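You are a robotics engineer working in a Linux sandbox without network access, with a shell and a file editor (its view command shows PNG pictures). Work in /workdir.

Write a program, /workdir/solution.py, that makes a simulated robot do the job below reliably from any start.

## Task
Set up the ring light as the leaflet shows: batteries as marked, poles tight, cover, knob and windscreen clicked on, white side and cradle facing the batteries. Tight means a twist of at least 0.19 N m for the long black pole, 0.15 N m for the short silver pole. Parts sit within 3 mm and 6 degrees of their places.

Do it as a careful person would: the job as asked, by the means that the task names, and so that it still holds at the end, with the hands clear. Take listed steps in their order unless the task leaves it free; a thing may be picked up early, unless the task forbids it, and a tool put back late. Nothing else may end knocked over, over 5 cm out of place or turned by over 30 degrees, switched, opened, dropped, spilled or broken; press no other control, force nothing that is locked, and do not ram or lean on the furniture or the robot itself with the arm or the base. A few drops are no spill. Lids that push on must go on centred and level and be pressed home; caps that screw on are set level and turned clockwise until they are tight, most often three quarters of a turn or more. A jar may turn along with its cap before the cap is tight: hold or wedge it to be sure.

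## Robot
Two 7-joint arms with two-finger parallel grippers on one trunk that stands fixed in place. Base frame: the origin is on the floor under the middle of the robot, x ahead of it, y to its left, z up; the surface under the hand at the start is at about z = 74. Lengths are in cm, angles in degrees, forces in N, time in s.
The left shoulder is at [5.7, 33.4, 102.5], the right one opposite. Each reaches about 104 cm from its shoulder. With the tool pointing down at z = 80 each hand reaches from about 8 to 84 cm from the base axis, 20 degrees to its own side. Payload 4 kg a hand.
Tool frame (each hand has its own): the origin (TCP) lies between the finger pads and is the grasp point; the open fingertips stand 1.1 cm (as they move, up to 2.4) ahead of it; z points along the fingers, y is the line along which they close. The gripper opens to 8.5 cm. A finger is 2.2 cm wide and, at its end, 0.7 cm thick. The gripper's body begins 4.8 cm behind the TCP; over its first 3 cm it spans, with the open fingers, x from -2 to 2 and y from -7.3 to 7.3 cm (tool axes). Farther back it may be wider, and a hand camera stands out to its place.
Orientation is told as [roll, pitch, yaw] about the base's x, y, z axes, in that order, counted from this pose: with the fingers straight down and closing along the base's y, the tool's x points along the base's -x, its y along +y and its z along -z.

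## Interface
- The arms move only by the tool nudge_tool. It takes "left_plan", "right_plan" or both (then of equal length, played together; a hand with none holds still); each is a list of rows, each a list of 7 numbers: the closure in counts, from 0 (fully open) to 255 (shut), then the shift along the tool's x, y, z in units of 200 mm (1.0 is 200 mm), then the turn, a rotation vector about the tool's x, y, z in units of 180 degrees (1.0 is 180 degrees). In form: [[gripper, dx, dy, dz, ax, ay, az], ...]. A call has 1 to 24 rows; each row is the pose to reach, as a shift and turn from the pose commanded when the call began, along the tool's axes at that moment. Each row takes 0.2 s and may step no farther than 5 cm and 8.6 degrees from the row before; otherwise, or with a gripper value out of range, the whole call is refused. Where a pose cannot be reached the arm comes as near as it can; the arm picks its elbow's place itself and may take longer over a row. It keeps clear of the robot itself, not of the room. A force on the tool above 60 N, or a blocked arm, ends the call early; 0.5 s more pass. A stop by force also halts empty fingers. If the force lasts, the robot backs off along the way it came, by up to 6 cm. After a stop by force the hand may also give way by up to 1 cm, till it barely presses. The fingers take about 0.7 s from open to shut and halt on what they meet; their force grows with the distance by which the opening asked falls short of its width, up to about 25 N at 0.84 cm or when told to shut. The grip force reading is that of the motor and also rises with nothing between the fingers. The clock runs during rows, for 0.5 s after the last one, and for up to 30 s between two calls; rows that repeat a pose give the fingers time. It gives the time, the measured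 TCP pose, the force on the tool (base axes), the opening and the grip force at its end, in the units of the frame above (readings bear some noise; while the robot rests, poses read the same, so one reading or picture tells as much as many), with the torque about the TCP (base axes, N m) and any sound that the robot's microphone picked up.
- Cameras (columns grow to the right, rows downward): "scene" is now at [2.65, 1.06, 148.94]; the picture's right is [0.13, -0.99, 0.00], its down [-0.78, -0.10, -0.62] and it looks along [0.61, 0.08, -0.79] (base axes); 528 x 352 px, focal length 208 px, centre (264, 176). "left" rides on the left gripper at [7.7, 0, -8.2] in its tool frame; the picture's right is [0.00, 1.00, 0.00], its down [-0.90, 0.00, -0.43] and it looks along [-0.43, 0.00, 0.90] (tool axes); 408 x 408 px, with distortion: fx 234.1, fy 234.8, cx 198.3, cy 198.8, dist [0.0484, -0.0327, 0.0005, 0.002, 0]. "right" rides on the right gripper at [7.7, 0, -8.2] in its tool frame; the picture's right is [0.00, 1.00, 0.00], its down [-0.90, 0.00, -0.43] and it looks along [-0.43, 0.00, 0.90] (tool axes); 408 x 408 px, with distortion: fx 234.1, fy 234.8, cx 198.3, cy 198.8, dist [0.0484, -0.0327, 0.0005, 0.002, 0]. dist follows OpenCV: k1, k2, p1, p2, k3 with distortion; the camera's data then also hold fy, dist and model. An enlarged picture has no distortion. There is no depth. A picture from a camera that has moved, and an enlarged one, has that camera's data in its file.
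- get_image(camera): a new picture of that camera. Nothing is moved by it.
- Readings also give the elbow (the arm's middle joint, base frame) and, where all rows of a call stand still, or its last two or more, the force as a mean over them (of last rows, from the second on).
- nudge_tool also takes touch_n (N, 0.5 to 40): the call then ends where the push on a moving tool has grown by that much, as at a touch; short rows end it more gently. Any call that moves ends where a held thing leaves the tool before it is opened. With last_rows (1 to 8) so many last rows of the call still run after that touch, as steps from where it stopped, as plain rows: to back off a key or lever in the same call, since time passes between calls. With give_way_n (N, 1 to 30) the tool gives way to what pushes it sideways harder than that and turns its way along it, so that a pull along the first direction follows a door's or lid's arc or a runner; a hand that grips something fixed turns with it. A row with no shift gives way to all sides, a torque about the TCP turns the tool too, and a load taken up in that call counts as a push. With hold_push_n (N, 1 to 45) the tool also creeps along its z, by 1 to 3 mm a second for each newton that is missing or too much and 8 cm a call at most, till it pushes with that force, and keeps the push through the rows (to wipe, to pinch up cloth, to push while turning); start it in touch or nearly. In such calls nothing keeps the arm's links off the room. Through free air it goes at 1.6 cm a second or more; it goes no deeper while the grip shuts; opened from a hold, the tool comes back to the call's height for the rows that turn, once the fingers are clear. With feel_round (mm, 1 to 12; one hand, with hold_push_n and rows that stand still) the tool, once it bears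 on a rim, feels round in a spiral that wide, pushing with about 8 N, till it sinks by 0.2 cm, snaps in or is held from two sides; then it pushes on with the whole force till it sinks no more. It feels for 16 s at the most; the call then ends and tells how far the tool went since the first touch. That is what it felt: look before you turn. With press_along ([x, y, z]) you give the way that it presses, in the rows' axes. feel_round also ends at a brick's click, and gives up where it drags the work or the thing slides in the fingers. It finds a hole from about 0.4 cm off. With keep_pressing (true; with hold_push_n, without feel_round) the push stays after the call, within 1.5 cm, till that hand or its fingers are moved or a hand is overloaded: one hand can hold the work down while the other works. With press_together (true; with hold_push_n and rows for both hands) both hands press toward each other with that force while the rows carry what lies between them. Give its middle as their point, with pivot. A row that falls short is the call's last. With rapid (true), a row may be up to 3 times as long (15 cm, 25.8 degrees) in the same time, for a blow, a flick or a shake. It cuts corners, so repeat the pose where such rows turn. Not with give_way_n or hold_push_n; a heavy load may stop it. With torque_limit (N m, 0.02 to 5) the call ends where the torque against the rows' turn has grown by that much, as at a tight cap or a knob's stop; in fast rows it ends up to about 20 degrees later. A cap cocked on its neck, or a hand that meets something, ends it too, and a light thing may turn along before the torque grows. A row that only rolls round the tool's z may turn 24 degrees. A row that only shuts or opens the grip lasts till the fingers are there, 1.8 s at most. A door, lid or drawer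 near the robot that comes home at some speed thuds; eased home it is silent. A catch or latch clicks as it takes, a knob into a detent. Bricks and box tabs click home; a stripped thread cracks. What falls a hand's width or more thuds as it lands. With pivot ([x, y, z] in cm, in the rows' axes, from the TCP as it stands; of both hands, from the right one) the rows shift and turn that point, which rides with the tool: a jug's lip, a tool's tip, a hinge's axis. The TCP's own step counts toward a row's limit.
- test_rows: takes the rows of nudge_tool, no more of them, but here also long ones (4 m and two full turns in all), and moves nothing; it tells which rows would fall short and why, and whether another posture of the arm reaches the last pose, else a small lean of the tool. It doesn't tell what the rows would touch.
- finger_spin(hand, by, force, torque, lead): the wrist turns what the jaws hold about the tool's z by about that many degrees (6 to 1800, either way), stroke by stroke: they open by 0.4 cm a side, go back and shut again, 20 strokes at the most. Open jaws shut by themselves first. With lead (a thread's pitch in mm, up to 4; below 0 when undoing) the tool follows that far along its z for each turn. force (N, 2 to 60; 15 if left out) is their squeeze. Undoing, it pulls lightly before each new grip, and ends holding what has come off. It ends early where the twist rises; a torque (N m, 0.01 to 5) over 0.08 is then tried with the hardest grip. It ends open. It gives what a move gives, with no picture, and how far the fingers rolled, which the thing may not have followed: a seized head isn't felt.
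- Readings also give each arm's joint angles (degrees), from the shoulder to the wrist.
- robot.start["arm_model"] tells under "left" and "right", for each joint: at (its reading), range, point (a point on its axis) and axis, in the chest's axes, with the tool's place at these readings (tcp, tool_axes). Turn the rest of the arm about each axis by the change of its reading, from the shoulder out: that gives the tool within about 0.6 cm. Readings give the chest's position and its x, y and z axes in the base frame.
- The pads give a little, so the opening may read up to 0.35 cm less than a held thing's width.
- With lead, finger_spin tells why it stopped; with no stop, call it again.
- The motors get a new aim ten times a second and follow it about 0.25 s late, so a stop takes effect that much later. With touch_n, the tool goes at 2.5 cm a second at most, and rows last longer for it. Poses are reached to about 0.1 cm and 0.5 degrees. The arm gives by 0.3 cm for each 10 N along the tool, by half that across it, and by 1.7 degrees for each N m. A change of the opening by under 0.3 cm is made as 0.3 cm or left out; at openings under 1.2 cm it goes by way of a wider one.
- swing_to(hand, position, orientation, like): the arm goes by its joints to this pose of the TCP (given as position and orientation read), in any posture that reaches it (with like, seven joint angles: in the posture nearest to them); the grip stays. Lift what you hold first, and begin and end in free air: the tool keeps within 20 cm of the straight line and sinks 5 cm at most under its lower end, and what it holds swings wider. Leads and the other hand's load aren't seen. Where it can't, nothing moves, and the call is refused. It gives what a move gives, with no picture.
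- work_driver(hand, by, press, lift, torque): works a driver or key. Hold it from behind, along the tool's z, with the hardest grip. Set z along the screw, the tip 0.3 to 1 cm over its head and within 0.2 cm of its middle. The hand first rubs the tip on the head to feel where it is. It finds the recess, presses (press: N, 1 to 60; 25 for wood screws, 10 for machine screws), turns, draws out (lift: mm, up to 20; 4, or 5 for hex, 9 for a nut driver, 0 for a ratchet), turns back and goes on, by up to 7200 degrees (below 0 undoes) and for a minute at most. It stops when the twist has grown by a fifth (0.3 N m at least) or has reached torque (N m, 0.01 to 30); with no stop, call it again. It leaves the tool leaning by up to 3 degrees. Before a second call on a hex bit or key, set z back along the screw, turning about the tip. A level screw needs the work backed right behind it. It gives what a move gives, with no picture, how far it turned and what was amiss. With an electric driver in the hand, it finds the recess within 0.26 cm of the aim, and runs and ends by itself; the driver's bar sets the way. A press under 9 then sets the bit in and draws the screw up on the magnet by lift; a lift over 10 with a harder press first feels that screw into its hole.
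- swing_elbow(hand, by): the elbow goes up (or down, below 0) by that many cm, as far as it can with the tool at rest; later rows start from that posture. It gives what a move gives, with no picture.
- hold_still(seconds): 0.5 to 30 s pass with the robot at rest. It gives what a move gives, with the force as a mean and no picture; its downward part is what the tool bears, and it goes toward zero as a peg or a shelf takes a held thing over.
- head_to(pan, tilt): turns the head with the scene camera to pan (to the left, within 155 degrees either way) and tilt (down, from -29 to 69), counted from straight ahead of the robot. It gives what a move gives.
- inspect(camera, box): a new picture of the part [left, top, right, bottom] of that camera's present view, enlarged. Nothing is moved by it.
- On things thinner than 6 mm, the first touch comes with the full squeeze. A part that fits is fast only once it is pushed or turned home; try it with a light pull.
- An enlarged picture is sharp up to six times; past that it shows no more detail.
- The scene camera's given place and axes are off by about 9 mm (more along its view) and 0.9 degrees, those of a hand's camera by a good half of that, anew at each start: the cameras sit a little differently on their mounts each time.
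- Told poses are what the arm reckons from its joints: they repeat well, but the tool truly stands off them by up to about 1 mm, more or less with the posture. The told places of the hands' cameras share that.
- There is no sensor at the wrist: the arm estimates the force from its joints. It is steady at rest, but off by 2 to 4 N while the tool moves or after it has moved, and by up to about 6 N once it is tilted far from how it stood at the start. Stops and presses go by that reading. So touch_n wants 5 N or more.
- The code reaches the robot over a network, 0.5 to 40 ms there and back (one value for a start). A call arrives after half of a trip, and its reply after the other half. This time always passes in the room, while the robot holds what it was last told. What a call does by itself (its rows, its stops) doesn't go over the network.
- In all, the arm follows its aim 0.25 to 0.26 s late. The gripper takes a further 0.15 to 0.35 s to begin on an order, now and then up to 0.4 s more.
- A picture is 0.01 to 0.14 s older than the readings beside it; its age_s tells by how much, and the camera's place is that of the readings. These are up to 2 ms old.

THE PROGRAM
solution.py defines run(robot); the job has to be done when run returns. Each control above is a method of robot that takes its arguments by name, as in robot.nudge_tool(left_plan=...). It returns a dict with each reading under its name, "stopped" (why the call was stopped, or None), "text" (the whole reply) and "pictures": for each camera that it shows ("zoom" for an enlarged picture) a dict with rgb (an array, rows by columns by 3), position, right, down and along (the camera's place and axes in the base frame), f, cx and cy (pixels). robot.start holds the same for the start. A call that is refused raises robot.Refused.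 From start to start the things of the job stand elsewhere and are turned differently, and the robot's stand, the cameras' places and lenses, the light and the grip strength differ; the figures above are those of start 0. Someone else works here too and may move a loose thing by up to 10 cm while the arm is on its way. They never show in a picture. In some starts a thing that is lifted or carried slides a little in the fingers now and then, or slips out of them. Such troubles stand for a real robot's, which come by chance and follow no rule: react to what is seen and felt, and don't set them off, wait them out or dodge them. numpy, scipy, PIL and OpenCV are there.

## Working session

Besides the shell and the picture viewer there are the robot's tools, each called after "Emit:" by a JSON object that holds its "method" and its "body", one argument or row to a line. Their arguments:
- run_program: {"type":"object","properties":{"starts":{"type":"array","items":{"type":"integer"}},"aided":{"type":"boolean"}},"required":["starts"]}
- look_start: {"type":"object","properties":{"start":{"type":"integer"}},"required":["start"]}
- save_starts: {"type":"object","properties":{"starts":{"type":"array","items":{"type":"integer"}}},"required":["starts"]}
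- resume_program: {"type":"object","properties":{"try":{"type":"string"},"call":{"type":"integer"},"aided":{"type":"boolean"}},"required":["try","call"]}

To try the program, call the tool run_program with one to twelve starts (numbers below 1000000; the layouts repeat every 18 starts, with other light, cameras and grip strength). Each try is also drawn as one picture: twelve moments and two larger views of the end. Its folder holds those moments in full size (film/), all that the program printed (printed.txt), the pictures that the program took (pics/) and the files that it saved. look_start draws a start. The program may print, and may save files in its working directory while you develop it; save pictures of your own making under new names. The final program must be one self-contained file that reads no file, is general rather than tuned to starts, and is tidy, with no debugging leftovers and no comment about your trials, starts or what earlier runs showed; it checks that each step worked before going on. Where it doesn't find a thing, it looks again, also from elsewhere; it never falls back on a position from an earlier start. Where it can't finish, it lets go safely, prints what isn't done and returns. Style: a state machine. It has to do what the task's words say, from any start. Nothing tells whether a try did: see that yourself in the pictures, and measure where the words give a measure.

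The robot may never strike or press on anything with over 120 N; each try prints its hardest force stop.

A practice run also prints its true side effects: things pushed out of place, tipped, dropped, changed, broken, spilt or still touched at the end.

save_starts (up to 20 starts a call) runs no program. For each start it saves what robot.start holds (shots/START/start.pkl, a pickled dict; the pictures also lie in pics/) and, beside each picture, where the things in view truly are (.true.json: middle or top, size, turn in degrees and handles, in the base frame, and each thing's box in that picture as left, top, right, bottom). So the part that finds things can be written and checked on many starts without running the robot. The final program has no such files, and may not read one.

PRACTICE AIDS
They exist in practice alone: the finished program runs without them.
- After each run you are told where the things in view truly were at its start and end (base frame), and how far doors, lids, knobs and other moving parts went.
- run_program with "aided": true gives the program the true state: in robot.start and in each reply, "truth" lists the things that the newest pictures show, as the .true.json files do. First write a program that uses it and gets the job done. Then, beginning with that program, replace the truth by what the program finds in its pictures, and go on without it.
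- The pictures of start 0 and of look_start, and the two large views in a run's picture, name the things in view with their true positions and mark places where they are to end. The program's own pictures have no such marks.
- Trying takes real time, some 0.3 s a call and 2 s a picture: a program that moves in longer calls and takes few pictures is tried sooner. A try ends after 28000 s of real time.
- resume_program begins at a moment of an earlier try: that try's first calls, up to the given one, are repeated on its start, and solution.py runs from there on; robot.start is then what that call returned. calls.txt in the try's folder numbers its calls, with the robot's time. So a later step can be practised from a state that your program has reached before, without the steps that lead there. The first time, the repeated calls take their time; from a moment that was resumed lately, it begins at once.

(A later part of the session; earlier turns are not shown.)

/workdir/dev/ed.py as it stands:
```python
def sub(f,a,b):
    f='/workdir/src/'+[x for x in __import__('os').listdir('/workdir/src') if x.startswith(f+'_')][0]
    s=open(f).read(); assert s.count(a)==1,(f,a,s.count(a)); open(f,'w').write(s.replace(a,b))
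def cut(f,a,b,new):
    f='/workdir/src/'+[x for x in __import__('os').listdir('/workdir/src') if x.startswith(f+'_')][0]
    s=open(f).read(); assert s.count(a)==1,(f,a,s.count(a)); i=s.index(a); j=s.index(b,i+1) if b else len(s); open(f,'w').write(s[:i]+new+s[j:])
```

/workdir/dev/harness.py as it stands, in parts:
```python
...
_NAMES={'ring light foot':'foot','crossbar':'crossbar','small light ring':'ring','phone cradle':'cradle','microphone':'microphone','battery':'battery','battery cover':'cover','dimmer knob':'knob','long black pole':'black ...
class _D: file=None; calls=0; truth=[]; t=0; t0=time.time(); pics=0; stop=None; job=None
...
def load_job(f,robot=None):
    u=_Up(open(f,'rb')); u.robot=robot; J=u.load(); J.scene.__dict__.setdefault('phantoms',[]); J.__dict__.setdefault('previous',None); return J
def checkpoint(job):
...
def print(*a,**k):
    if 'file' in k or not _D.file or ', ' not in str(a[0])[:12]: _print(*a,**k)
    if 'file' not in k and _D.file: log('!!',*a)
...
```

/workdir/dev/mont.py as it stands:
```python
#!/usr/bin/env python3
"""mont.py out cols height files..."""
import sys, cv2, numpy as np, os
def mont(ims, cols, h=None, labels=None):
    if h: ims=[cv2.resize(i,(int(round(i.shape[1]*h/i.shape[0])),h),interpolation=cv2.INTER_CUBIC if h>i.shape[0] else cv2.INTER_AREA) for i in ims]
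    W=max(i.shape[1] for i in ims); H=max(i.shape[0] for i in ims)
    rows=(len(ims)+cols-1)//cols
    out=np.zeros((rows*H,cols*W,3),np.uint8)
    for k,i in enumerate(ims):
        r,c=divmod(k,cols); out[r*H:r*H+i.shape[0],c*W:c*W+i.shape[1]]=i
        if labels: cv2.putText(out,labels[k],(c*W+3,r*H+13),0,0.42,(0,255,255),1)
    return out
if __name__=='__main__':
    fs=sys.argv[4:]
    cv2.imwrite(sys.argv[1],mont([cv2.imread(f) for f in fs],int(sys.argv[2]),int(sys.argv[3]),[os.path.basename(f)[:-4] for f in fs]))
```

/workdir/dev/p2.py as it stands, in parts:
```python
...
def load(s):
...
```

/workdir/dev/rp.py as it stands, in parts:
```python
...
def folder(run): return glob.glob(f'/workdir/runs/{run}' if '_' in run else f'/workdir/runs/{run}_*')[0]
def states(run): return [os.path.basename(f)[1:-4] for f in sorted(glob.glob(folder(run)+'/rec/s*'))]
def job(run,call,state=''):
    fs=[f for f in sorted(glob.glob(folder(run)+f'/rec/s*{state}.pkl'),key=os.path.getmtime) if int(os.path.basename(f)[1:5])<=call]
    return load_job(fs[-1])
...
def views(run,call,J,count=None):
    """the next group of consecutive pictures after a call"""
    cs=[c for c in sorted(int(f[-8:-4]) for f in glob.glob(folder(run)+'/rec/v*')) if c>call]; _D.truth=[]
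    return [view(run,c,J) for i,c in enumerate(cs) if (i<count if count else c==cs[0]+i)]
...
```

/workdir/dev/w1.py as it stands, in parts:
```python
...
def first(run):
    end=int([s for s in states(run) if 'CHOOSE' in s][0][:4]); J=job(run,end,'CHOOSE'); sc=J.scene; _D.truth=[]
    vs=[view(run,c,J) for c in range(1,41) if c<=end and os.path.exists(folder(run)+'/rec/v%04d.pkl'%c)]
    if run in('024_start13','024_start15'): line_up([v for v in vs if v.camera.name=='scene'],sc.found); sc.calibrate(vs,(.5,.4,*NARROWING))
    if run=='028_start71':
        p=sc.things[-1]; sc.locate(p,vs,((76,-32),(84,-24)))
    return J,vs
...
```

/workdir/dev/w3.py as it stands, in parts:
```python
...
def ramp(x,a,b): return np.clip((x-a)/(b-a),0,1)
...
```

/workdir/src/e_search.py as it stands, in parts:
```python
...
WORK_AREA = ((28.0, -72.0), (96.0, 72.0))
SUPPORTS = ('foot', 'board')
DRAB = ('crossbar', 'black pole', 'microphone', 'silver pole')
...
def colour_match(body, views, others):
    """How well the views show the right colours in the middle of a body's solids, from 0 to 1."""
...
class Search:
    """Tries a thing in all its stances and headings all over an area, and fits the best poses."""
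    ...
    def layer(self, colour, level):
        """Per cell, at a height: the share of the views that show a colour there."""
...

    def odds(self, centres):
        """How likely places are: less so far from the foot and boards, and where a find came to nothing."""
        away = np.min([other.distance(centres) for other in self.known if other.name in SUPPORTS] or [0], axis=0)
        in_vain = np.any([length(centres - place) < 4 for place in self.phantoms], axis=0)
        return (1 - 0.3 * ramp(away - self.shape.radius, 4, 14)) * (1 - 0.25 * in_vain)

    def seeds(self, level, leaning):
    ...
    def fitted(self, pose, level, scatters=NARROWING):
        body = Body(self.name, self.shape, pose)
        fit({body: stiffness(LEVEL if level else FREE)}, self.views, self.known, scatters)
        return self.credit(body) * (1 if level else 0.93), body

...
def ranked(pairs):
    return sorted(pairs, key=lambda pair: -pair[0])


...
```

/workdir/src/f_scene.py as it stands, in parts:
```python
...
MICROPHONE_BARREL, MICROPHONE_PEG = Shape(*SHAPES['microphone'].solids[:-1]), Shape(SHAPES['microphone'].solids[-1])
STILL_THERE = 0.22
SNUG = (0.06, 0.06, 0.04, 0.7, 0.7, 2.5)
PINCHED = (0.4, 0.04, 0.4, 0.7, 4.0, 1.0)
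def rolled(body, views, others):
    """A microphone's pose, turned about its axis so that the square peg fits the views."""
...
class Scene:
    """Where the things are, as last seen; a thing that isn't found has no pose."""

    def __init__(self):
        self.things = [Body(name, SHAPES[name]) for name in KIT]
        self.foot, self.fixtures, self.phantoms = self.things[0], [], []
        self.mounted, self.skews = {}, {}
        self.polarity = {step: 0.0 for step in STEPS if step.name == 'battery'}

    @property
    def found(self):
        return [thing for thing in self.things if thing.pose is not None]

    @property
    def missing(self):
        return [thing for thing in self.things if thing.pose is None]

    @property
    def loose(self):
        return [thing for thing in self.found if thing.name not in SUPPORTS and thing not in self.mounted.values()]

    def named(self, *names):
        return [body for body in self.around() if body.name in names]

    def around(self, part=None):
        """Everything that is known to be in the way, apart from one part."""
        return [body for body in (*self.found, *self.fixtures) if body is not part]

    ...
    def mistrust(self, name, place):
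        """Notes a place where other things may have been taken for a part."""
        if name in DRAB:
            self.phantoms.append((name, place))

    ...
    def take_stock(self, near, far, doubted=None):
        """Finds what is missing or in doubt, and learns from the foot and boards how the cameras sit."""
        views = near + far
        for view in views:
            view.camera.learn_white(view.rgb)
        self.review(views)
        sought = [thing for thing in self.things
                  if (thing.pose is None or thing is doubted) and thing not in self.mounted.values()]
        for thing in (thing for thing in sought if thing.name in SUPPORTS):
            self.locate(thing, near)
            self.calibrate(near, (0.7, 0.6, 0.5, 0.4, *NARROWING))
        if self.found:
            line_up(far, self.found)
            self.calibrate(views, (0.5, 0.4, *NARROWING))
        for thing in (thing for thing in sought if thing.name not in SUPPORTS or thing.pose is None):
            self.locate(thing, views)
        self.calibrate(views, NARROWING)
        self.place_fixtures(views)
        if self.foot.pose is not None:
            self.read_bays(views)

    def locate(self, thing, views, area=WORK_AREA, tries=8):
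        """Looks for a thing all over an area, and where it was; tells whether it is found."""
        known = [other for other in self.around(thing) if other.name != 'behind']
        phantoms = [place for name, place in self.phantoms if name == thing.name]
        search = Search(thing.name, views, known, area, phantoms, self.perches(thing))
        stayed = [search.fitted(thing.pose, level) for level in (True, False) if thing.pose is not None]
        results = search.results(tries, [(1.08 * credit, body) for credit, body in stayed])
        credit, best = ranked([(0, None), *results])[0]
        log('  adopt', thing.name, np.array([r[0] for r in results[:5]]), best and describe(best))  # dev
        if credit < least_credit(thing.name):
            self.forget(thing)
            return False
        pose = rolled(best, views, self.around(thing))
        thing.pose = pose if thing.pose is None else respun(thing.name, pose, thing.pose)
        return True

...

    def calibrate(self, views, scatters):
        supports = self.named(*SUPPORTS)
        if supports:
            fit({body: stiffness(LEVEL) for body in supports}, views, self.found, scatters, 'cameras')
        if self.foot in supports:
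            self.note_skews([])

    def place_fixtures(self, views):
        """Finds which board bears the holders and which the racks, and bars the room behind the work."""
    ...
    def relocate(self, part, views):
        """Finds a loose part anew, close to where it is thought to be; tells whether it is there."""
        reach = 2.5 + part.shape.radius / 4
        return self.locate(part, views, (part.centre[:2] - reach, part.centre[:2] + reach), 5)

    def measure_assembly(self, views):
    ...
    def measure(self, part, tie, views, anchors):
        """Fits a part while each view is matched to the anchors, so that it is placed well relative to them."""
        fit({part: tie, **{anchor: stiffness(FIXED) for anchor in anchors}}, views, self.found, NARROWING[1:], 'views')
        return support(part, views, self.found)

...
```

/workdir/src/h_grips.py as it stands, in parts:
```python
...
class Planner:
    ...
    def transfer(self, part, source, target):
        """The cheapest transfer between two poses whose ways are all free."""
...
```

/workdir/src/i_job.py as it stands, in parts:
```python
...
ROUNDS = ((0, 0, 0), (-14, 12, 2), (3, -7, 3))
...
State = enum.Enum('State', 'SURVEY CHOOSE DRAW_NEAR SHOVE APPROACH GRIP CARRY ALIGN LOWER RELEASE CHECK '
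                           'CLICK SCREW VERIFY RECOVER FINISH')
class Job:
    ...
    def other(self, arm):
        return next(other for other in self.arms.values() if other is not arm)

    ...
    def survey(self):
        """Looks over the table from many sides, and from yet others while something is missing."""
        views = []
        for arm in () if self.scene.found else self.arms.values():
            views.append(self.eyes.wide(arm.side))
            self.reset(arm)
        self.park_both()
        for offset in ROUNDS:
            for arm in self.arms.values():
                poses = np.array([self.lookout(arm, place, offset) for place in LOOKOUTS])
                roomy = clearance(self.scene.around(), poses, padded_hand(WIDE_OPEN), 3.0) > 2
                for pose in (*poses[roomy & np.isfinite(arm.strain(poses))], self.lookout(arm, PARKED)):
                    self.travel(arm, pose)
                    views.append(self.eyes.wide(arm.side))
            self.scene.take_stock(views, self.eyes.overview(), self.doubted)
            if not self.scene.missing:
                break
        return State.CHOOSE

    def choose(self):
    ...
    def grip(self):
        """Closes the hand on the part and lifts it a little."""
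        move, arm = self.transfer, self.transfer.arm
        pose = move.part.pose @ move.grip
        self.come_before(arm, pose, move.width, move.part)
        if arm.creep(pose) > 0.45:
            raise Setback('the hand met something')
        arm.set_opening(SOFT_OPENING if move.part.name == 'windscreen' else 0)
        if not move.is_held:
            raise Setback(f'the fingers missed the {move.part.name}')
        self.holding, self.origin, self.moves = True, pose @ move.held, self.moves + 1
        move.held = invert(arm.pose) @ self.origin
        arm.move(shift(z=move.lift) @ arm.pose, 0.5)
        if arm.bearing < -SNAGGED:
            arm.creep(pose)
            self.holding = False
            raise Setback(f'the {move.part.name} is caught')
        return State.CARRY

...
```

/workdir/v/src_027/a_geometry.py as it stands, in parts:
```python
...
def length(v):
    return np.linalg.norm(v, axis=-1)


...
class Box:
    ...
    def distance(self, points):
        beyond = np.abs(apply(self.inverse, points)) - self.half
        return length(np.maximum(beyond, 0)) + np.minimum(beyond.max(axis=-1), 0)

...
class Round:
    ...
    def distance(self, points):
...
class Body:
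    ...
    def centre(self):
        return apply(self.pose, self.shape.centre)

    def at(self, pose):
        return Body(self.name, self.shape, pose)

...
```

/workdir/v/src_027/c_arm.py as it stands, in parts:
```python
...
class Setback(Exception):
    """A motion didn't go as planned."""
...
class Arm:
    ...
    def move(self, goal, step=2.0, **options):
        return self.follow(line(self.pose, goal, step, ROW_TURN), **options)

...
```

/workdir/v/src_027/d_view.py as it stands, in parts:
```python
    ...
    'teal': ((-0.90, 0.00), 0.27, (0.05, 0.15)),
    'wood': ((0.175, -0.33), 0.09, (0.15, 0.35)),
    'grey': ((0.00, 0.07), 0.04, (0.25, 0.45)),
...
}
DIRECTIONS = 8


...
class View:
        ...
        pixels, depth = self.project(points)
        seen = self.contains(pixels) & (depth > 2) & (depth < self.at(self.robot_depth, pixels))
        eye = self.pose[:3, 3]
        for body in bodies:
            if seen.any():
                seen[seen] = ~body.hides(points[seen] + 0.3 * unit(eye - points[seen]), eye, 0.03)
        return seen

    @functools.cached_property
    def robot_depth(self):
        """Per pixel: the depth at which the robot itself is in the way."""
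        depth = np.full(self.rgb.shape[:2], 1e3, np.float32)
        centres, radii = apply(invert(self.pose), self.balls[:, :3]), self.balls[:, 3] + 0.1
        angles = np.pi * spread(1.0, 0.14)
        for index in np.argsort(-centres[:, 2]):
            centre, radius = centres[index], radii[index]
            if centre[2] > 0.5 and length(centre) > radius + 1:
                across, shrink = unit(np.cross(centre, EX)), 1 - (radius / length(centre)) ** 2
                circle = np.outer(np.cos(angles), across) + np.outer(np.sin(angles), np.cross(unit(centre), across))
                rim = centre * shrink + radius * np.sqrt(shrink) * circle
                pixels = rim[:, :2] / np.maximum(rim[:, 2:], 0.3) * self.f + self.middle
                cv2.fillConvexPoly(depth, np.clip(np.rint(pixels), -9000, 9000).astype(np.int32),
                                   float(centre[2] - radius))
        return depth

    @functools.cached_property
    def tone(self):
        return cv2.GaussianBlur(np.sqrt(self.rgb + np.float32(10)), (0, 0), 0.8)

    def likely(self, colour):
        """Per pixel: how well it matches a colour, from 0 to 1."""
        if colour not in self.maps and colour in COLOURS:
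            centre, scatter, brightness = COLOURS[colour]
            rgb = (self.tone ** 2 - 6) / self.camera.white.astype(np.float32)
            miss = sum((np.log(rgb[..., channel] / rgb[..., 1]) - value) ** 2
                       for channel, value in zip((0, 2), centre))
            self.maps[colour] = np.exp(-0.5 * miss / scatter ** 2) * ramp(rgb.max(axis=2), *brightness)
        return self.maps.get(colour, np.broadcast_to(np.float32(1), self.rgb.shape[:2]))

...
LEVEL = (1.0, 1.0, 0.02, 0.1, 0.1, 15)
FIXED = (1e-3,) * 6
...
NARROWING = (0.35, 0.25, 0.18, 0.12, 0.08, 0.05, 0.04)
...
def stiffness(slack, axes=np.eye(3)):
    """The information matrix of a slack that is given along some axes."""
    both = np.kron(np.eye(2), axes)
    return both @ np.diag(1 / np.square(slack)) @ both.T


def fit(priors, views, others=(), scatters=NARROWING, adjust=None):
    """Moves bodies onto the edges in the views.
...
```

View /workdir/v/a.png

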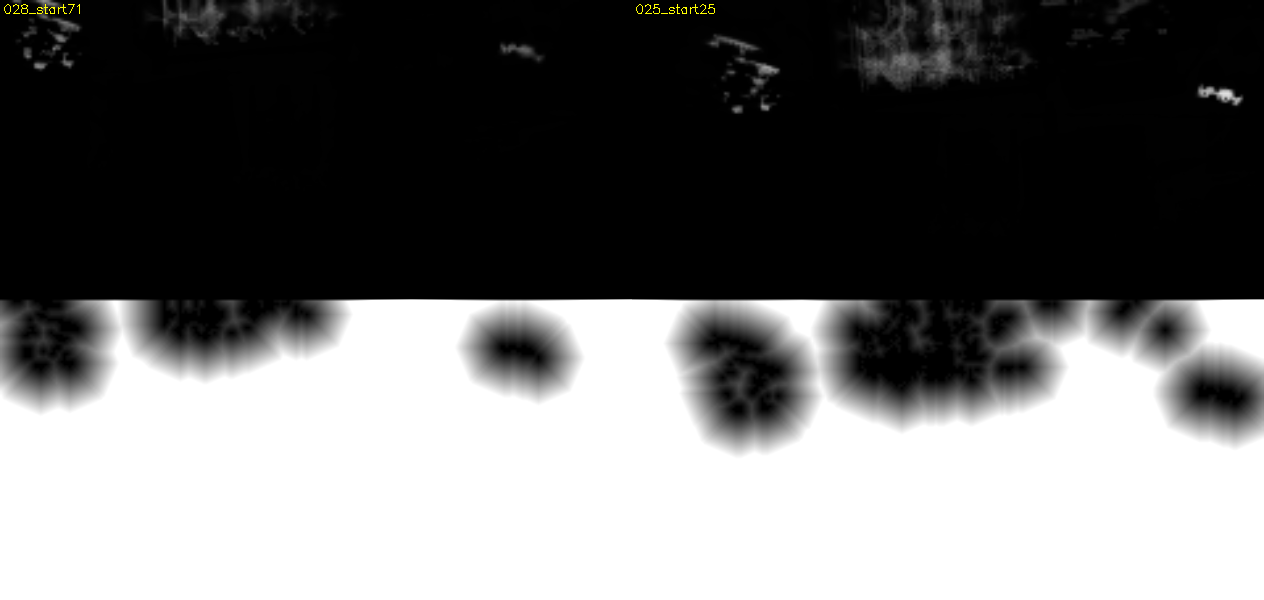

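```bash
cd /workdir && cat > dev/w6.py <<'EOF'
exec(open('/workdir/dev/rp.py').read())
_D.file=open('/dev/null','w'); R=[]
for f in sorted(glob.glob('v/ds/0*.pkl'))[int(sys.argv[1])::2]:
    run=os.path.basename(f)[:-4]; st=states(run)
    for s in st:
        if s[5:]!='APPROACH': continue
        call=int(s[:4]); nxt=[int(x[:4]) for x in st if int(x[:4])>call]
        if not nxt or not any(os.path.exists(folder(run)+'/rec/v%04d.pkl'%c) for c in range(call+1,nxt[0]+1)): continue
        J=job(run,call,'APPROACH'); vs=views(run,call,J); sc=J.scene; p=J.transfer.part
        kn=[o for o in sc.around(p) if o.name!='behind']
        def cr():
            S=Search.__new__(Search); S.name,S.shape,S.views,S.known,S.phantoms,S.perches=p.name,p.shape,vs,kn,(),(); S.odds=lambda c:1
            return ranked([S.fitted(p.pose,l) for l in(True,False)])[0]
        a,A=cr()
        sc.measure(p.at(p.pose),stiffness(FIXED),vs,[]) if 0 else None
        fit({b:stiffness(LEVEL if b is p else FIXED) for b in sc.found for _ in [0] if 1},vs,sc.found,NARROWING[1:],'views') if 0 else None
        pose=p.pose; fit({b:stiffness(FIXED) for b in sc.found},vs,sc.found,NARROWING[1:],'views'); p.pose=pose
        b,B=cr()
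        tr=[t['centre'] for t in _D.truth if _NAMES.get(t['name'])==p.name]
        e=[min([length(c-X.centre) for c in tr] or [np.nan]) for X in(A,B,p)]
        R.append((run,call,p.name,a,b,*e,colour_match(B,vs,kn)))
pickle.dump(R,open('v/ds/R%s.pkl'%sys.argv[1],'wb'))
EOF
time (python dev/w6.py 0 & python dev/w6.py 1; wait); cat > dev/w7.py <<'EOF'
import pickle,numpy as np
np.set_printoptions(precision=2,suppress=True,linewidth=200)
R=pickle.load(open('v/ds/R0.pkl','rb'))+pickle.load(open('v/ds/R1.pkl','rb'))
for n in dict.fromkeys(r[2] for r in R):
    X=np.array([r[3:] for r in R if r[2]==n and not r[7]>.6 and not(r[0]=='028_start71' and n=='silver pole' and r[1]<560)])
    print(n.ljust(12),len(X),'old',np.sort(X[:,0])[:4],np.median(X[:,0]).round(2),'new',np.sort(X[:,1])[:4],np.median(X[:,1]).round(2),'err',np.nanmedian(X[:,2:5],0),np.nanmax(X[:,2:5],0),'cm',X[:,5].min().round(2))
print([(r[:3],np.round(r[3:],2)) for r in R if r[7]>.6 or r[4]<.45])
EOF
python dev/w7.py
```

```text
battery      85 old [0.33 0.4  0.41 0.42] 0.53 new [0.32 0.35 0.37 0.38] 0.61 err [0.11 0.09 0.1 ] [0.37 0.24 0.37] cm 0.44
cover        23 old [0.41 0.45 0.45 0.45] 0.51 new [0.47 0.49 0.5  0.52] 0.55 err [0.09 0.08 0.08] [0.18 0.18 0.26] cm 0.7
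knob         31 old [0.5  0.5  0.51 0.53] 0.6 new [0.58 0.6  0.61 0.62] 0.67 err [0.1  0.08 0.08] [0.16 0.13 0.33] cm 0.63
crossbar     32 old [0.53 0.53 0.53 0.57] 0.64 new [0.61 0.61 0.65 0.66] 0.69 err [0.08 0.09 0.09] [0.19 0.15 0.15] cm 0.82
black pole   43 old [0.38 0.39 0.41 0.42] 0.6 new [0.46 0.47 0.48 0.49] 0.68 err [0.1  0.08 0.09] [0.55 0.58 0.33] cm 0.58
silver pole  31 old [0.57 0.58 0.58 0.58] 0.67 new [0.59 0.62 0.64 0.67] 0.73 err [0.09 0.06 0.08] [0.28 0.24 0.39] cm 0.88
cradle       26 old [0.36 0.46 0.55 0.56] 0.63 new [0.42 0.48 0.53 0.64] 0.72 err [0.11 0.08 0.07] [0.24 0.35 0.4 ] cm 0.52
microphone   46 old [0.5  0.51 0.52 0.55] 0.63 new [0.46 0.48 0.57 0.58] 0.68 err [0.12 0.14 0.13] [0.37 0.35 0.49] cm 0.67
windscreen   26 old [0.51 0.54 0.59 0.59] 0.69 new [0.48 0.64 0.67 0.68] 0.79 err [0.11 0.09 0.09] [0.29 0.26 0.51] cm 0.74
ring         33 old [0.44 0.5  0.52 0.52] 0.56 new [0.46 0.51 0.55 0.56] 0.6 err [0.12 0.12 0.12] [0.2 0.2 0.2] cm 0.71
[(('022_start2', 42, 'battery'), array([0.04, 0.05, 4.52, 4.49, 4.65, 0.1 ])), (('022_start2', 49, 'battery'), array([0.02, 0.02, 5.97, 6.07, 6.22, 0.06])), (('022_start2', 156, 'battery'), array([0.44, 0.35, 0.12, 0.16, 0.3 , 0.5 ])), (('022_start2', 240, 'knob'), array([0.46, 0.37, 0.33, 0.43, 0.67, 0.71])), (('024_start14', 368, 'microphone'), array([0.23, 0.23, 1.33, 1.38, 1.4 , 0.46])), (('025_start13', 87, 'battery'), array([0.02, 0.03, 5.15, 5.01, 5.12, 0.08])), (('025_start20', 167, 'battery'), array([0.45, 0.37, 0.1 , 0.16, 0.36, 0.58])), (('025_start27', 180, 'battery'), array([0.43, 0.32, 0.04, 0.11, 0.31, 0.51])), (('028_start38', 121, 'battery'), array([0.45, 0.38,  nan,  nan,  nan, 0.52])), (('024_start10', 250, 'crossbar'), array([0.01, 0.01, 6.17, 6.08, 5.96, 0.02])), (('026_start24', 254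, 'silver pole'), array([0.26, 0.33, 0.95, 0.91, 1.16, 0.94])), (('026_start24', 477, 'cradle'), array([0.58, 0.42, 0.14, 0.35, 0.4 , 0.52])), (('026_start35', 208, 'crossbar'), array([0.48, 0.51, 0.89, 0.91, 0.92, 0.92])), (('026_start35', 231, 'crossbar'), array([0.48, 0.51, 0.88, 0.91, 0.99, 0.94])), (('026_start35', 254, 'crossbar'), array([0.49, 0.52, 0.88, 0.91, 0.93, 0.94])), (('026_start35', 279, 'crossbar'), array([0.53, 0.55, 0.92, 0.91, 0.92, 0.82])), (('028_start71', 361, 'silver pole'), array([0.32, 0.36,  nan,  nan,  nan, 0.78]))]
real	1m27.974s
user	2m45.493s
sys	0m1.690s
```

```bash
cd /workdir && cat > /tmp/e.py <<'EOF'
exec(open('/workdir/dev/ed.py').read())
sub('d',"""    'wood': ((0.175""","""    'blue': ((-0.60, 0.38), 0.20, (0.30, 0.50)),
    'wood': ((0.175""")
sub('d','''            self.maps[colour] = np.exp(-0.5 * miss / scatter ** 2) * ramp(rgb.max(axis=2), *brightness)
''','''            match = np.exp(-0.5 * miss / scatter ** 2) * ramp(rgb.max(axis=2), *brightness)
            self.maps[colour] = np.maximum(match, ramp(rgb.max(axis=2), *BLACK)) if colour == 'dark' else match
''')
sub('d','''DIRECTIONS = 8
''','''BLACK = (0.28, 0.16)  # the brightness below which any tint counts as dark
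DIRECTIONS = 8
''')
sub('e','''    def odds(self, centres):
        """How likely places are: less so far from the foot and boards, and where a find came to nothing."""
        away = np.min([other.distance(centres) for other in self.known if other.name in SUPPORTS] or [0], axis=0)
        in_vain = np.any([length(centres - place) < 4 for place in self.phantoms], axis=0)
        return (1 - 0.3 * ramp(away - self.shape.radius, 4, 14)) * (1 - 0.25 * in_vain)
''','''    @functools.cached_property
    def foreign(self):
        """Per cell: how close it is, from 0 to 1, to blue things, which don't belong to the kit."""
        plain = (self.layer('blue', 1) < 0.15).astype(np.uint8)
        return ramp(self.cell * cv2.distanceTransform(plain, cv2.DIST_L2, 3), 10, 6.5)

    def odds(self, centres):
        """How likely places are: less so off the foot and boards, among other things, and after a vain find."""
        away = np.min([other.distance(centres) for other in self.known if other.name in SUPPORTS] or [0], axis=0)
        odds = 1 - 0.3 * ramp(away - self.shape.radius, 4, 14)
        if self.name in DRAB:
            cells = np.clip(np.rint((centres - self.corner)[..., :2] / self.cell), 0, self.counts - 1).astype(int)
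            odds = np.minimum(odds, 1 - 0.35 * self.foreign[tuple(cells.T)])
        return odds * 0.75 ** sum(length(centres - place) < 4 for place in self.phantoms)
''')
sub('f','''        phantoms = [place for name, place in self.phantoms if name == thing.name]
''','''        phantoms = [place for name, place in self.phantoms if name == thing.name and area is WORK_AREA]
''')
sub('f','''        reach = 2.5 + part.shape.radius / 4
        return self.locate(part, views, (part.centre[:2] - reach, part.centre[:2] + reach), 5)
''','''        place, reach = part.centre[:2], 2.5 + part.shape.radius / 4
        self.measure(part, stiffness(NUDGED), views, [thing for thing in self.found if thing is not part])
        return self.locate(part, views, (place - reach, place + reach), 5)
''')
sub('f','''SNUG = (''','''NUDGED = (0.3, 0.3, 0.02, 0.2, 0.2, 4)
SNUG = (''')
sub('f','''        self.calibrate(views, NARROWING)
        self.place_fixtures(views)''','''        self.calibrate(views, np.repeat(NARROWING, 2), self.loose)
        self.place_fixtures(views)''')
sub('f','''    def calibrate(self, views, scatters):
        supports = self.named(*SUPPORTS)
        if supports:
            fit({body: stiffness(LEVEL) for body in supports}, views, self.found, scatters, 'cameras')
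''','''    def calibrate(self, views, scatters, parts=()):
        """Fits the cameras' mounts together with the foot, the boards and some parts."""
        supports = self.named(*SUPPORTS)
        if supports:
            fit({body: stiffness(LEVEL) for body in (*supports, *parts)}, views, self.found, scatters, 'cameras')
''')
sub('i','''        for offset in ROUNDS:
            for arm in''','''        for number, offset in enumerate(ROUNDS, 1):
            for arm in''')
sub('i','''            if not self.scene.missing:
                break
        return State.CHOOSE
''','''            if not self.scene.missing and 2 * number > self.setbacks:
                break
        if self.scene.missing:
            self.scene.phantoms.clear()
        return State.CHOOSE
''')
sub('i','''        if not move.is_held:
            raise Setback(f'the fingers missed''','''        if not move.is_held:
            self.scene.mistrust(move.part.name, move.part.centre)
            raise Setback(f'the fingers missed''')
EOF
python /tmp/e.py; sed -i "s/S=Search.__new__(Search)/S=Search(name,vs,kn)/" dev/w2.py; sed -i "s/p=sc.things\[-1\]; sc.locate/p=sc.things[-1]; p.pose=None; sc.locate/" dev/w1.py; python dev/w1.py 028_start71;  (python dev/w2.py 0 & python dev/w2.py 1; wait); python dev/w3.py | head -7 | sed 's/np.float64//g'
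sed -i "s/fit({b:stiffness(FIXED) for b in sc.found},vs,sc.found,NARROWING\[1:\],'views'); p.pose=pose/sc.measure(p,stiffness(NUDGED),vs,[o for o in sc.found if o is not p])/; s/        b,B=cr()/        b,B=cr(); p.pose=pose/" dev/w6.py; (python dev/w6.py 0 & python dev/w6.py 1; wait); python dev/w7.py
```

```text
028_start71
silver pole [('026_start35', [91.0, -6.0, 75.0], (0.51), 346), ('025_start15', [62.0, 48.0, 75.0], (0.5), 381), ('025_start20', [69.0, -20.0, 75.0], (0.5), 401), ('028_start71', [88.0, -7.0, 75.0], (0.49), 388), ('028_start71', [87.0, -6.0, 77.0], (0.47), 405), ('028_start38', [68.0, -22.0, 76.0], (0.46), 414), ('028_start71', [92.0, -16.0, 75.0], (0.46), 294), ('025_start20', [69.0, -23.0, 75.0], (0.46), 433)] 
  true [('028_start71', (0.63), 146, (0.92)), ('023_start4', (0.65), 434, (0.95)), ('026_start34', (0.66), 607, (0.96)), ('025_start15', (0.68), 280, (0.92)), ('028_start42', (0.68), 336, (0.96))]
microphone [('028_start71', [61.0, 10.0, 77.0], (0.45), 834), ('026_start35', [81.0, -26.0, 76.0], (0.44), 306), ('028_start38', [51.0, 10.0, 77.0], (0.42), 897), ('025_start13', [61.0, 1.0, 77.0], (0.42), 947), ('024_start11', [62.0, -5.0, 77.0], (0.41), 754), ('026_start34', [61.0, 0.0, 77.0], (0.41), 962), ('022_start16', [65.0, 4.0, 77.0], (0.41), 860), ('024_start14', [56.0, 15.0, 77.0], (0.41), 867)] 
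  true [('026_start31', (0.63), 820, (0.78)), ('025_start13', (0.63), 713, (0.81)), ('028_start71', (0.64), 619, (0.87)), ('023_start8', (0.64), 412, (0.91)), ('024_start13', (0.65), 713, (0.8))]
black pole [('028_start71', [79.0, -27.0, 75.0], (0.49), 118), ('026_start33', [62.0, 44.0, 76.0], (0.47), 304), ('024_start14', [28.0, -62.0, 76.0], (0.44), 64), ('024_start14', [29.0, -61.0, 75.0], (0.42), 66), ('028_start45', [73.0, 34.0, 76.0], (0.42), 278), ('025_start27', [73.0, 36.0, 76.0], (0.41), 423), ('022_start5', [68.0, 52.0, 76.0], (0.41), 277), ('025_start25', [56.0, -1.0, 77.0], (0.41), 687)] 
  true [('024_start7', (0.56), 566, (0.77)), ('028_start61', (0.56), 526, (0.75)), ('022_start16', (0.56), 641, (0.79)), ('024_start14', (0.57), 540, (0.83)), ('026_start34', (0.57), 589, (0.8))]
base                   | T [0.63 0.65 0.66] m0.73 F [0.51 0.49 0.43] r1.37 | T [0.63 0.63 0.64] m0.68 F [0.45 0.42 0.41] r1.51 | T [0.56 0.56 0.56] m0.78 F [0.49 0.42 0.39] r1.30
battery      85 old [0.33 0.4  0.41 0.42] 0.53 new [0.36 0.37 0.37 0.38] 0.61 err [0.11 0.09 0.1 ] [0.37 0.19 0.37] cm 0.44
cover        23 old [0.41 0.45 0.45 0.45] 0.51 new [0.49 0.51 0.52 0.53] 0.57 err [0.09 0.09 0.08] [0.18 0.16 0.26] cm 0.7
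knob         31 old [0.5  0.5  0.51 0.53] 0.6 new [0.59 0.62 0.62 0.62] 0.68 err [0.1  0.08 0.08] [0.16 0.13 0.33] cm 0.63
crossbar     32 old [0.56 0.59 0.6  0.63] 0.72 new [0.66 0.72 0.72 0.73] 0.77 err [0.08 0.09 0.09] [0.19 0.18 0.15] cm 0.84
black pole   43 old [0.49 0.5  0.51 0.51] 0.65 new [0.51 0.64 0.64 0.66] 0.76 err [0.1  0.09 0.09] [0.55 0.61 0.33] cm 0.76
silver pole  31 old [0.57 0.58 0.58 0.58] 0.67 new [0.61 0.64 0.66 0.67] 0.74 err [0.09 0.07 0.08] [0.28 0.25 0.39] cm 0.88
cradle       26 old [0.36 0.46 0.55 0.56] 0.64 new [0.48 0.53 0.62 0.67] 0.73 err [0.11 0.1  0.07] [0.24 0.19 0.4 ] cm 0.55
microphone   46 old [0.51 0.52 0.55 0.55] 0.64 new [0.6  0.61 0.61 0.62] 0.71 err [0.12 0.15 0.13] [0.37 0.29 0.49] cm 0.7
windscreen   26 old [0.51 0.54 0.59 0.59] 0.69 new [0.66 0.67 0.7  0.72] 0.8 err [0.11 0.1  0.09] [0.29 0.26 0.51] cm 0.71
ring         33 old [0.47 0.55 0.56 0.57] 0.61 new [0.51 0.57 0.6  0.61] 0.66 err [0.12 0.1  0.12] [0.2  0.22 0.2 ] cm 0.71
[(('022_start2', 42, 'battery'), array([0.04, 0.05, 4.52, 4.44, 4.65, 0.1 ])), (('022_start2', 49, 'battery'), array([0.02, 0.02, 5.97, 5.9 , 6.22, 0.06])), (('022_start2', 156, 'battery'), array([0.44, 0.36, 0.12, 0.15, 0.3 , 0.56])), (('022_start2', 240, 'knob'), array([0.46, 0.61, 0.33, 0.16, 0.67, 0.71])), (('024_start14', 368, 'microphone'), array([0.23, 0.23, 1.33, 1.4 , 1.4 , 0.45])), (('025_start13', 87, 'battery'), array([0.02, 0.03, 5.15, 5.1 , 5.12, 0.08])), (('025_start20', 167, 'battery'), array([0.45, 0.37, 0.1 , 0.17, 0.36, 0.59])), (('025_start27', 180, 'battery'), array([0.43, 0.37, 0.04, 0.12, 0.31, 0.57])), (('028_start38', 121, 'battery'), array([0.45, 0.38,  nan,  nan,  nan, 0.53])), (('024_start10', 250, 'crossbar'), array([0.01, 0.02, 6.17, 6.16, 5.96, 0.02])), (('026_start24',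 254, 'silver pole'), array([0.26, 0.4 , 0.95, 0.82, 1.16, 0.94])), (('026_start35', 208, 'crossbar'), array([0.48, 0.52, 0.89, 0.93, 0.92, 0.94])), (('026_start35', 231, 'crossbar'), array([0.49, 0.53, 0.88, 0.93, 0.99, 0.94])), (('026_start35', 254, 'crossbar'), array([0.49, 0.53, 0.88, 0.89, 0.93, 0.94])), (('026_start35', 279, 'crossbar'), array([0.53, 0.55, 0.92, 0.91, 0.92, 0.85])), (('028_start71', 361, 'silver pole'), array([0.32, 0.35,  nan,  nan,  nan, 0.8 ])), (('028_start71', 417, 'silver pole'), array([0.4 , 0.42,  nan,  nan,  nan, 0.71]))]
```

```bash
cd /workdir && cat > /tmp/e.py <<'EOF'
exec(open('/workdir/dev/ed.py').read())
sub('f','''        self.mounted, self.skews = {}, {}
''','''        self.mounted, self.skews, self.credits = {}, {}, {}
''')
sub('f','''    def named(self, *names):''','''    @property
    def unsure(self):
        """The parts with no colour of their own that were only just made out."""
        return [part for part in self.loose if part.name in DRAB and self.credits[part] < CONVINCING]

    def named(self, *names):''')
sub('f','''        sought = [thing for thing in self.things
                  if (thing.pose is None or thing is doubted) and thing not in self.mounted.values()]
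''','''        sought = [thing for thing in self.things
                  if thing in (*self.missing, *self.unsure, doubted) and thing not in self.mounted.values()]
''')
sub('f','''        pose = rolled(best, views, self.around(thing))
''','''        pose, self.credits[thing] = rolled(best, views, self.around(thing)), credit
''')
sub('f','STILL_THERE = 0.22','STILL_THERE, CONVINCING = 0.22, 0.55')
sub('i','''            if not self.scene.missing and 2 * number > self.setbacks:''','''            if not self.scene.missing and not self.scene.unsure and 2 * number > self.setbacks:''')
EOF
python /tmp/e.py; sed -i "s/J.__dict__.setdefault('previous',None); return J/J.__dict__.setdefault('previous',None); J.__dict__.setdefault('draws',0); J.scene.__dict__.setdefault('credits',{t:1 for t in J.scene.things}); return J/" dev/harness.py; sed -n '518,585p' runs/028_start67/log.txt | cut -c1-190 | grep -v 'nudge [lr][0-9]* t=.*w 8.5' | awk 'NR<22 || NR>40'; grep -h -A8 '^GRIP windscreen' runs/028_*/log.txt | grep -v '^GRIP\|CARRY' | cut -c1-120 | awk '{print $2,$3,$(NF-1),$NF}' | tr '\n' ';'
```

```text
  seated? 0.75 n135 0.09 0.4 [-0.05 -0.04  0.06] [ 0.   0.1 -0.4] [ 69.48 -15.11  83.28] yaw -91.3 tilt 0.1
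CHOOSE windscreen call 483 t=809 real 1251
  plan windscreen right final=True cost 0.7 w 3.4 tilt 8>30 grip [0.29 0.12 2.25] pick [ 53.82 -17.    76.8 ] put [ 69.41 -14.86  87.46]
APPROACH windscreen call 485 t=809 real 1253
      #486 nudge r1 t=811  [ 68.03 -15.78  90.71] F [-1.2  0.8  0.1] w 5.65 0.0   
      #488 nudge r7 t=813  [ 54.45 -17.02  81.12] F [-1.1  0.3 -0.7] w 5.65 0.2   
  adopt windscreen [0.75 0.73 0.67 0.67 0.67] [ 53.65 -16.95  76.41] yaw -20.2 tilt 22.1
  moved 0.08 0.0
GRIP windscreen call 491 t=813 real 1258
      #492 nudge r15 t=817 {'touch_n': 7.0} [ 53.74 -16.97  76.76] F [-0.7 -0.3 -1.3] w 5.65 0.1   
      #493 nudge r1 t=819  [ 53.73 -16.91  76.84] F [-0.5  0.1 -0.7] w 3.84 0.1   
      #494 nudge r4 t=820  [ 53.75 -16.92  77.17] F [-0.9  0.4 -1. ] w 3.28 2.4   stopped in row 1 (right hand): the held thing left the tool; the commanded pose is now the measured one
!! grip, windscreen: stopped in row 1 (right hand): the held thing left the tool; the commanded pose is now the measured one
RECOVER windscreen call 494 t=820 real 1264
CARRY windscreen call 494 t=820 real 1264
      #496 nudge r4 t=821  [ 53.75 -16.96  79.86] F [-0.2  0.4 -0.6] w 3.19 1.2   
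ALIGN windscreen call 496 t=821 real 1266
    slips 0.50 best 0.50
    held 0.55 [ 53.53 -17.    79.03] yaw 157.2 tilt 25.7 in hand [-0.12 -0.02  0.41] [-0.5  3.6  0.6] views [ 0.   -0.02 -0.01  0.01 -0.03 -0.01] [-0.01  0.01 -0.02 -0.01 -0.    0.06] [ 0.02
  align 0.86 3.7 [ 0.18  0.04 -0.84]
      #500 nudge r2 t=823  [ 53.93 -16.84  78.97] F [-1.4  0.6  0.4] w 3.19 1.1   
    assembly [64.31 -4.55 77.81] yaw -91.3 tilt 0.1 [0.55 0.   0.   0.   0.   0.   0.53 0.72 0.66 0.12 0.61] [  8   0   0   0   0   0 136  53  82  35 182] [ 1.02  0.3   1.95 -2.22]
    slips 0.56 best 0.56
    held 0.58 [ 69.55 -15.41  91.38] yaw -91.4 tilt 1.6 in hand [-0.21  0.03  0.08] [ 0.2  1.6 -0.3] views [-0.    0.    0.1   0.03  0.01  0.2 ] [ 0.08 -0.01 -0.06  0.02 -0.07  0.01] [ 0.11 
  align 1.31 1.6 [ 0.09  0.25 -1.28]
      #519 nudge r3 t=842  [ 69.34 -14.63  90.45] F [-0.7 -0.7 -0.1] w 3.36 4.8   
    assembly [64.29 -4.57 77.81] yaw -91.1 tilt 0.1 [0.59 0.   0.   0.   0.   0.   0.52 0.79 0.78 0.16 0.61] [ 10   0   0   0   0   0 150  57  74  35 169] [ 1.02  0.21  1.52 -3.4 ]
    slips 0.60 best 0.60
    held 0.66 [ 69.54 -15.06  90.22] yaw -93.3 tilt 4.6 in hand [ 0.12 -0.02 -0.14] [ 0.1 -4.5 -0.1] views [ 0.01 -0.    0.1   0.03  0.01  0.12] [ 0.05  0.02 -0.04  0.03 -0.05  0.01] [ 0.09 
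  align 0.18 4.6 [ 0.11 -0.12 -0.07]
      #523 nudge r1 t=844  [ 69.47 -14.67  90.39] F [-1.   0.7 -0.2] w 3.49 7.4   
    assembly [64.28 -4.57 77.81] yaw -91.0 tilt 0.1 [0.59 0.   0.   0.   0.   0.   0.52 0.78 0.75 0.19 0.63] [ 10   0   0   0   0   0 158  59  78  37 172] [ 1.02  0.22  1.64 -5.47]
    slips 0.71 best 0.71
    held 0.72 [ 69.65 -15.07  90.14] yaw -94.3 tilt 0.2 in hand [ 0.01 -0.01 -0.02] [-0.2 -0.1  0.1] views [ 0.   -0.    0.1   0.02  0.01  0.08] [ 0.02  0.03 -0.04  0.02 -0.02  0.01] [ 0.07 
  align 0.10 0.1 [-0.   -0.09 -0.02]
      #527 nudge r1 t=845  [ 69.45 -14.83  90.37] F [-1.6  0.4 -1.2] w 3.49 6.9   
LOWER windscreen call 527 t=845 real 1299
      #528 nudge r12 t=848 {'touch_n': 7.0} [ 69.53 -14.79  87.39] F [-2.4 -1.6  4.8] w 3.49 7.5 snap  
  height 0.02
RELEASE windscreen call 528 t=848 real 1303
      #529 nudge r1 t=850  [ 69.5  -14.83  87.38] F [-0.8 -0.8 -0.4] w 5.65 0.0   
      #530 nudge r7 t=852  [ 68.73 -12.82  90.95] F [-0.7 -2.   0.1] w 5.65 0.0   
CHECK windscreen call 530 t=852 real 1306
    assembly [64.33 -4.57 77.81] yaw -91.0 tilt 0.1 [0.66 0.   0.   0.   0.62 0.   0.49 0.74 0.67 0.2  0.5 ] [ 14   0   0   0  18   0 168  65  87  37 113] [ 0.48  0.21  0.6  -6.2 ]
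  seated? 0.81 n107 0.04 0.6 [-0.02 -0.02  0.03] [-0.5  0.2 -2.5] [ 69.7  -15.15  87.15] yaw -99.5 tilt 0.6
CHOOSE ring call 533 t=852 real 1308
  plan ring left final=True cost 3.3 w 2.1 tilt 60>60 grip [-5.3  -0.   15.63] pick [ 73.41 -24.08  90.83] put [ 69.98   0.66 107.93]
APPROACH ring call 535 t=852 real 1310
      #537 nudge r18 t=857  [ 55.6  -30.78 103.36] F [-0.8  0.5 -0.3] w 5.65 0.0   
nudge l12 5.62 0.1;nudge l1 3.17 1.2;nudge l4 3.17 0.8;nudge l15 3.17 1.8;windscreen call real 1338;[58.43 6.87 47 0;0.53 best best 0.53;  -- --;nudge l15 5.64 0.1;nudge l1 held th;nudge l1 3.15 1.7;nudge l4 3.15 1.5;nudge l16 3.15 1.3;windscreen call real 1237;[54.21 1.91 [112 0;  -- --;nudge r13 5.6 0.1;nudge r1 3.17 1.4;nudge r4 3.17 1.2;nudge r15 3.17 1.0;windscreen call real 1269;[58.59 -8.05 50 0;0.47 best best 0.47;  -- --;nudge r15 5.65 0.1;nudge r1 3.84 0.1;nudge r4 the hel;grip, windscreen: the measured;windscreen call real 1264;nudge r4 3.19 1.2;windscreen call real 1266;  -- --;nudge r15 5.61 0.1;nudge r1 3.15 1.7;nudge r4 3.15 1.3;nudge r19 3.15 1.8;windscreen call real 1287;[64.31 -4.55 8 0;0.56 best best 0.56;  -- --;nudge r1 4.54 0.0;nudge r9 4.54 0.0;nudge r13 4.54 0.1;nudge r1 3.24 2.4;nudge r4 3.2 1.4;nudge r12 3.2 1.1;nudge r11 3.2 1.0;
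```

```bash
cd /workdir && grep -h 'seated?' runs/028_*/log.txt | awk '$4>0.15 || $5>2.5' | cut -c1-150; grep -A14 '^LOWER battery' runs/028_start38/log.txt | grep -v 'assembly\|plan\|CHOOSE\|APPR' | cut -c1-150; grep -h -A60 '^GRIP windscreen' runs/02*/log.txt | grep -o 'w 3\.[0-9]* [0-9.]*' | sort -k3 -n | awk '{print $2,$3}' | head -60 | tr '\n' ';'
```

```text
  seated? 0.65 n101 0.41 5.5 [ 0.41  0.01 -0.03] [-0.  -5.5 -0.1] [55.48  9.46 76.54] yaw -90.0 tilt 84.4
  seated? 0.65 n98 0.19 1.0 [-0.17 -0.04 -0.08] [0.1 1.  0.1] [52.52  9.51 76.45] yaw -90.5 tilt 90.9
  seated? 0.76 n180 0.04 2.6 [-0.   -0.02  0.04] [-0.4  0.3 -2.5] [64.09 -3.6  83.25] yaw -92.4 tilt 0.4
  seated? 0.78 n184 0.07 4.2 [-0.01  0.03  0.07] [ 0.2 -0.   4.2] [43.54 -3.33 83.21] yaw -177.4 tilt 0.3
  seated? 0.54 n97 0.22 2.3 [-0.21 -0.02 -0.05] [-0.7  2.2 -0.1] [55.49 -5.4  76.36] yaw -89.3 tilt 92.2
  seated? 0.54 n99 0.23 0.3 [ 0.23  0.03 -0.03] [ 0.2 -0.2 -0. ] [61.22 -2.   76.49] yaw -91.0 tilt 89.8
LOWER battery call 64 t=112 real 313
      #65 nudge l8 t=115 {'touch_n': 7.0} [58.48  9.45 78.59] F [2.  0.3 0.4] w 1.37 28.7   stopped in row 8 (left hand): TOUCH
  height 0.30
      #66 nudge l8 t=117 {'hold_push_n': 13.4} [58.46  9.43 78.16] F [-4.   0.3 13.8] w 1.37 28.5 snap  
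      #67 nudge l1 t=118  [58.46  9.43 78.16] F [-0.8 -1.4  4.3] w 1.37 28.9   
  height -0.13 1
RELEASE battery call 67 t=118 real 321
      #68 nudge l1 t=119  [58.46  9.43 78.01] F [ 1.8 -1.2  1. ] w 2.45 0.0   
      #69 nudge l5 t=120  [58.43  9.42 81.26] F [-0.8 -1.3 -1.8] w 2.45 0.1   
CHECK battery call 69 t=120 real 324
  seated? 0.62 n104 0.11 0.7 [ 0.07  0.02 -0.08] [-0.1  0.7  0.1] [58.47  9.5  76.21] yaw -90.0 tilt 90.6
--
LOWER battery call 94 t=152 real 377
      #95 nudge l8 t=154 {'touch_n': 7.0} [55.51  9.42 79.08] F [ 0.9 -1.1  1.2] w 1.4 29.5   stopped in row 6 (left hand): TOUCH
      #96 nudge l4 t=155 {'touch_n': 7.0} [55.48  9.34 78.88] F [-0.2  0.4 -0.9] w 1.4 28.7   stopped in row 4 (left hand): TOUCH
      #97 nudge l4 t=156 {'touch_n': 7.0} [55.47  9.49 78.34] F [1.8 0.2 0.5] w 1.4 28.6   stopped in row 4 (left hand): TOUCH
  height 0.10
      #98 nudge l8 t=159 {'hold_push_n': 14.6} [55.49  9.45 78.24] F [-2.2  2.6 14.2] w 1.37 28.3   
      #99 nudge l1 t=159  [55.49  9.46 78.23] F [0.9 0.8 4.6] w 1.37 28.6   
  height -0.01 0
RELEASE battery call 99 t=159 real 387
      #100 nudge l1 t=161  [55.41  9.45 78.15] F [-1.2  1.1  1.3] w 7.52 0.4   
      #101 nudge l5 t=163  [55.53  9.47 81.16] F [ 1.5 -0.8 -2.4] w 7.42 0.1   
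CHECK battery call 101 t=163 real 390
  seated? 0.65 n101 0.41 5.5 [ 0.41  0.01 -0.03] [-0.  -5.5 -0.1] [55.48  9.46 76.54] yaw -90.0 tilt 84.4
CLICK battery call 104 t=163 real 393
--
LOWER battery call 146 t=221 real 472
      #147 nudge l8 t=224 {'touch_n': 7.0} [52.42  9.53 78.39] F [ 1.7 -0.4 -3.6] w 1.4 28.5 snap  stopped in row 8 (left hand): TOUCH
  height 0.15
RELEASE battery call 147 t=224 real 475
      #148 nudge l1 t=225  [52.38  9.52 78.36] F [0.5 0.1 0.2] w 7.42 0.2   
      #149 nudge l5 t=227  [52.58  9.54 81.51] F [1.4 0.3 0. ] w 7.42 0.1   
CHECK battery call 149 t=227 real 479
  seated? 0.65 n98 0.19 1.0 [-0.17 -0.04 -0.08] [0.1 1.  0.1] [52.52  9.51 76.45] yaw -90.5 tilt 90.9
      #155 nudge l1 t=231  [52.59  9.51 81.49] F [ 1.4  0.3 -0.1] w 3.38 0.1   
      #157 nudge l12 t=234  [49.72 26.64 82.34] F [ 1.  -1.   2.3] w 3.38 0.0   
  adopt cover [0.56 0.53 0.49 0.49 0.26] [49.76 26.68 76.74] yaw -131.0 tilt 0.1
3.18 0.0;3.18 0.0;3.18 0.0;3.18 0.0;3.18 0.0;3.18 0.0;3.18 0.0;3.4 ;3.4 ;3.4 ;3.4 ;3.4 ;3.4 ;3.4 ;3.4 ;3.4 ;3.4 ;3.4 ;3.4 ;3.96 0.0;3.96 0.0;3.12 0.1;3.12 0.1;3.12 0.1;3.12 0.1;3.18 0.1;3.18 0.1;3.18 0.1;3.18 0.1;3.23 0.1;3.84 0.1;3.96 0.1;3.18 0.2;3.15 0.4;3.17 0.4;3.17 0.5;3.08 0.6;3.12 0.6;3.15 0.6;3.16 0.6;3.17 0.6;3.14 0.7;3.15 0.7;3.15 0.7;3.16 0.7;3.07 0.8;3.11 0.8;3.14 0.8;3.15 0.8;3.16 0.8;3.17 0.8;3.11 0.9;3.14 0.9;3.15 0.9;3.17 0.9;3.19 0.9;3.08 1.0;3.11 1.0;3.12 1.0;3.16 1.0;
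```

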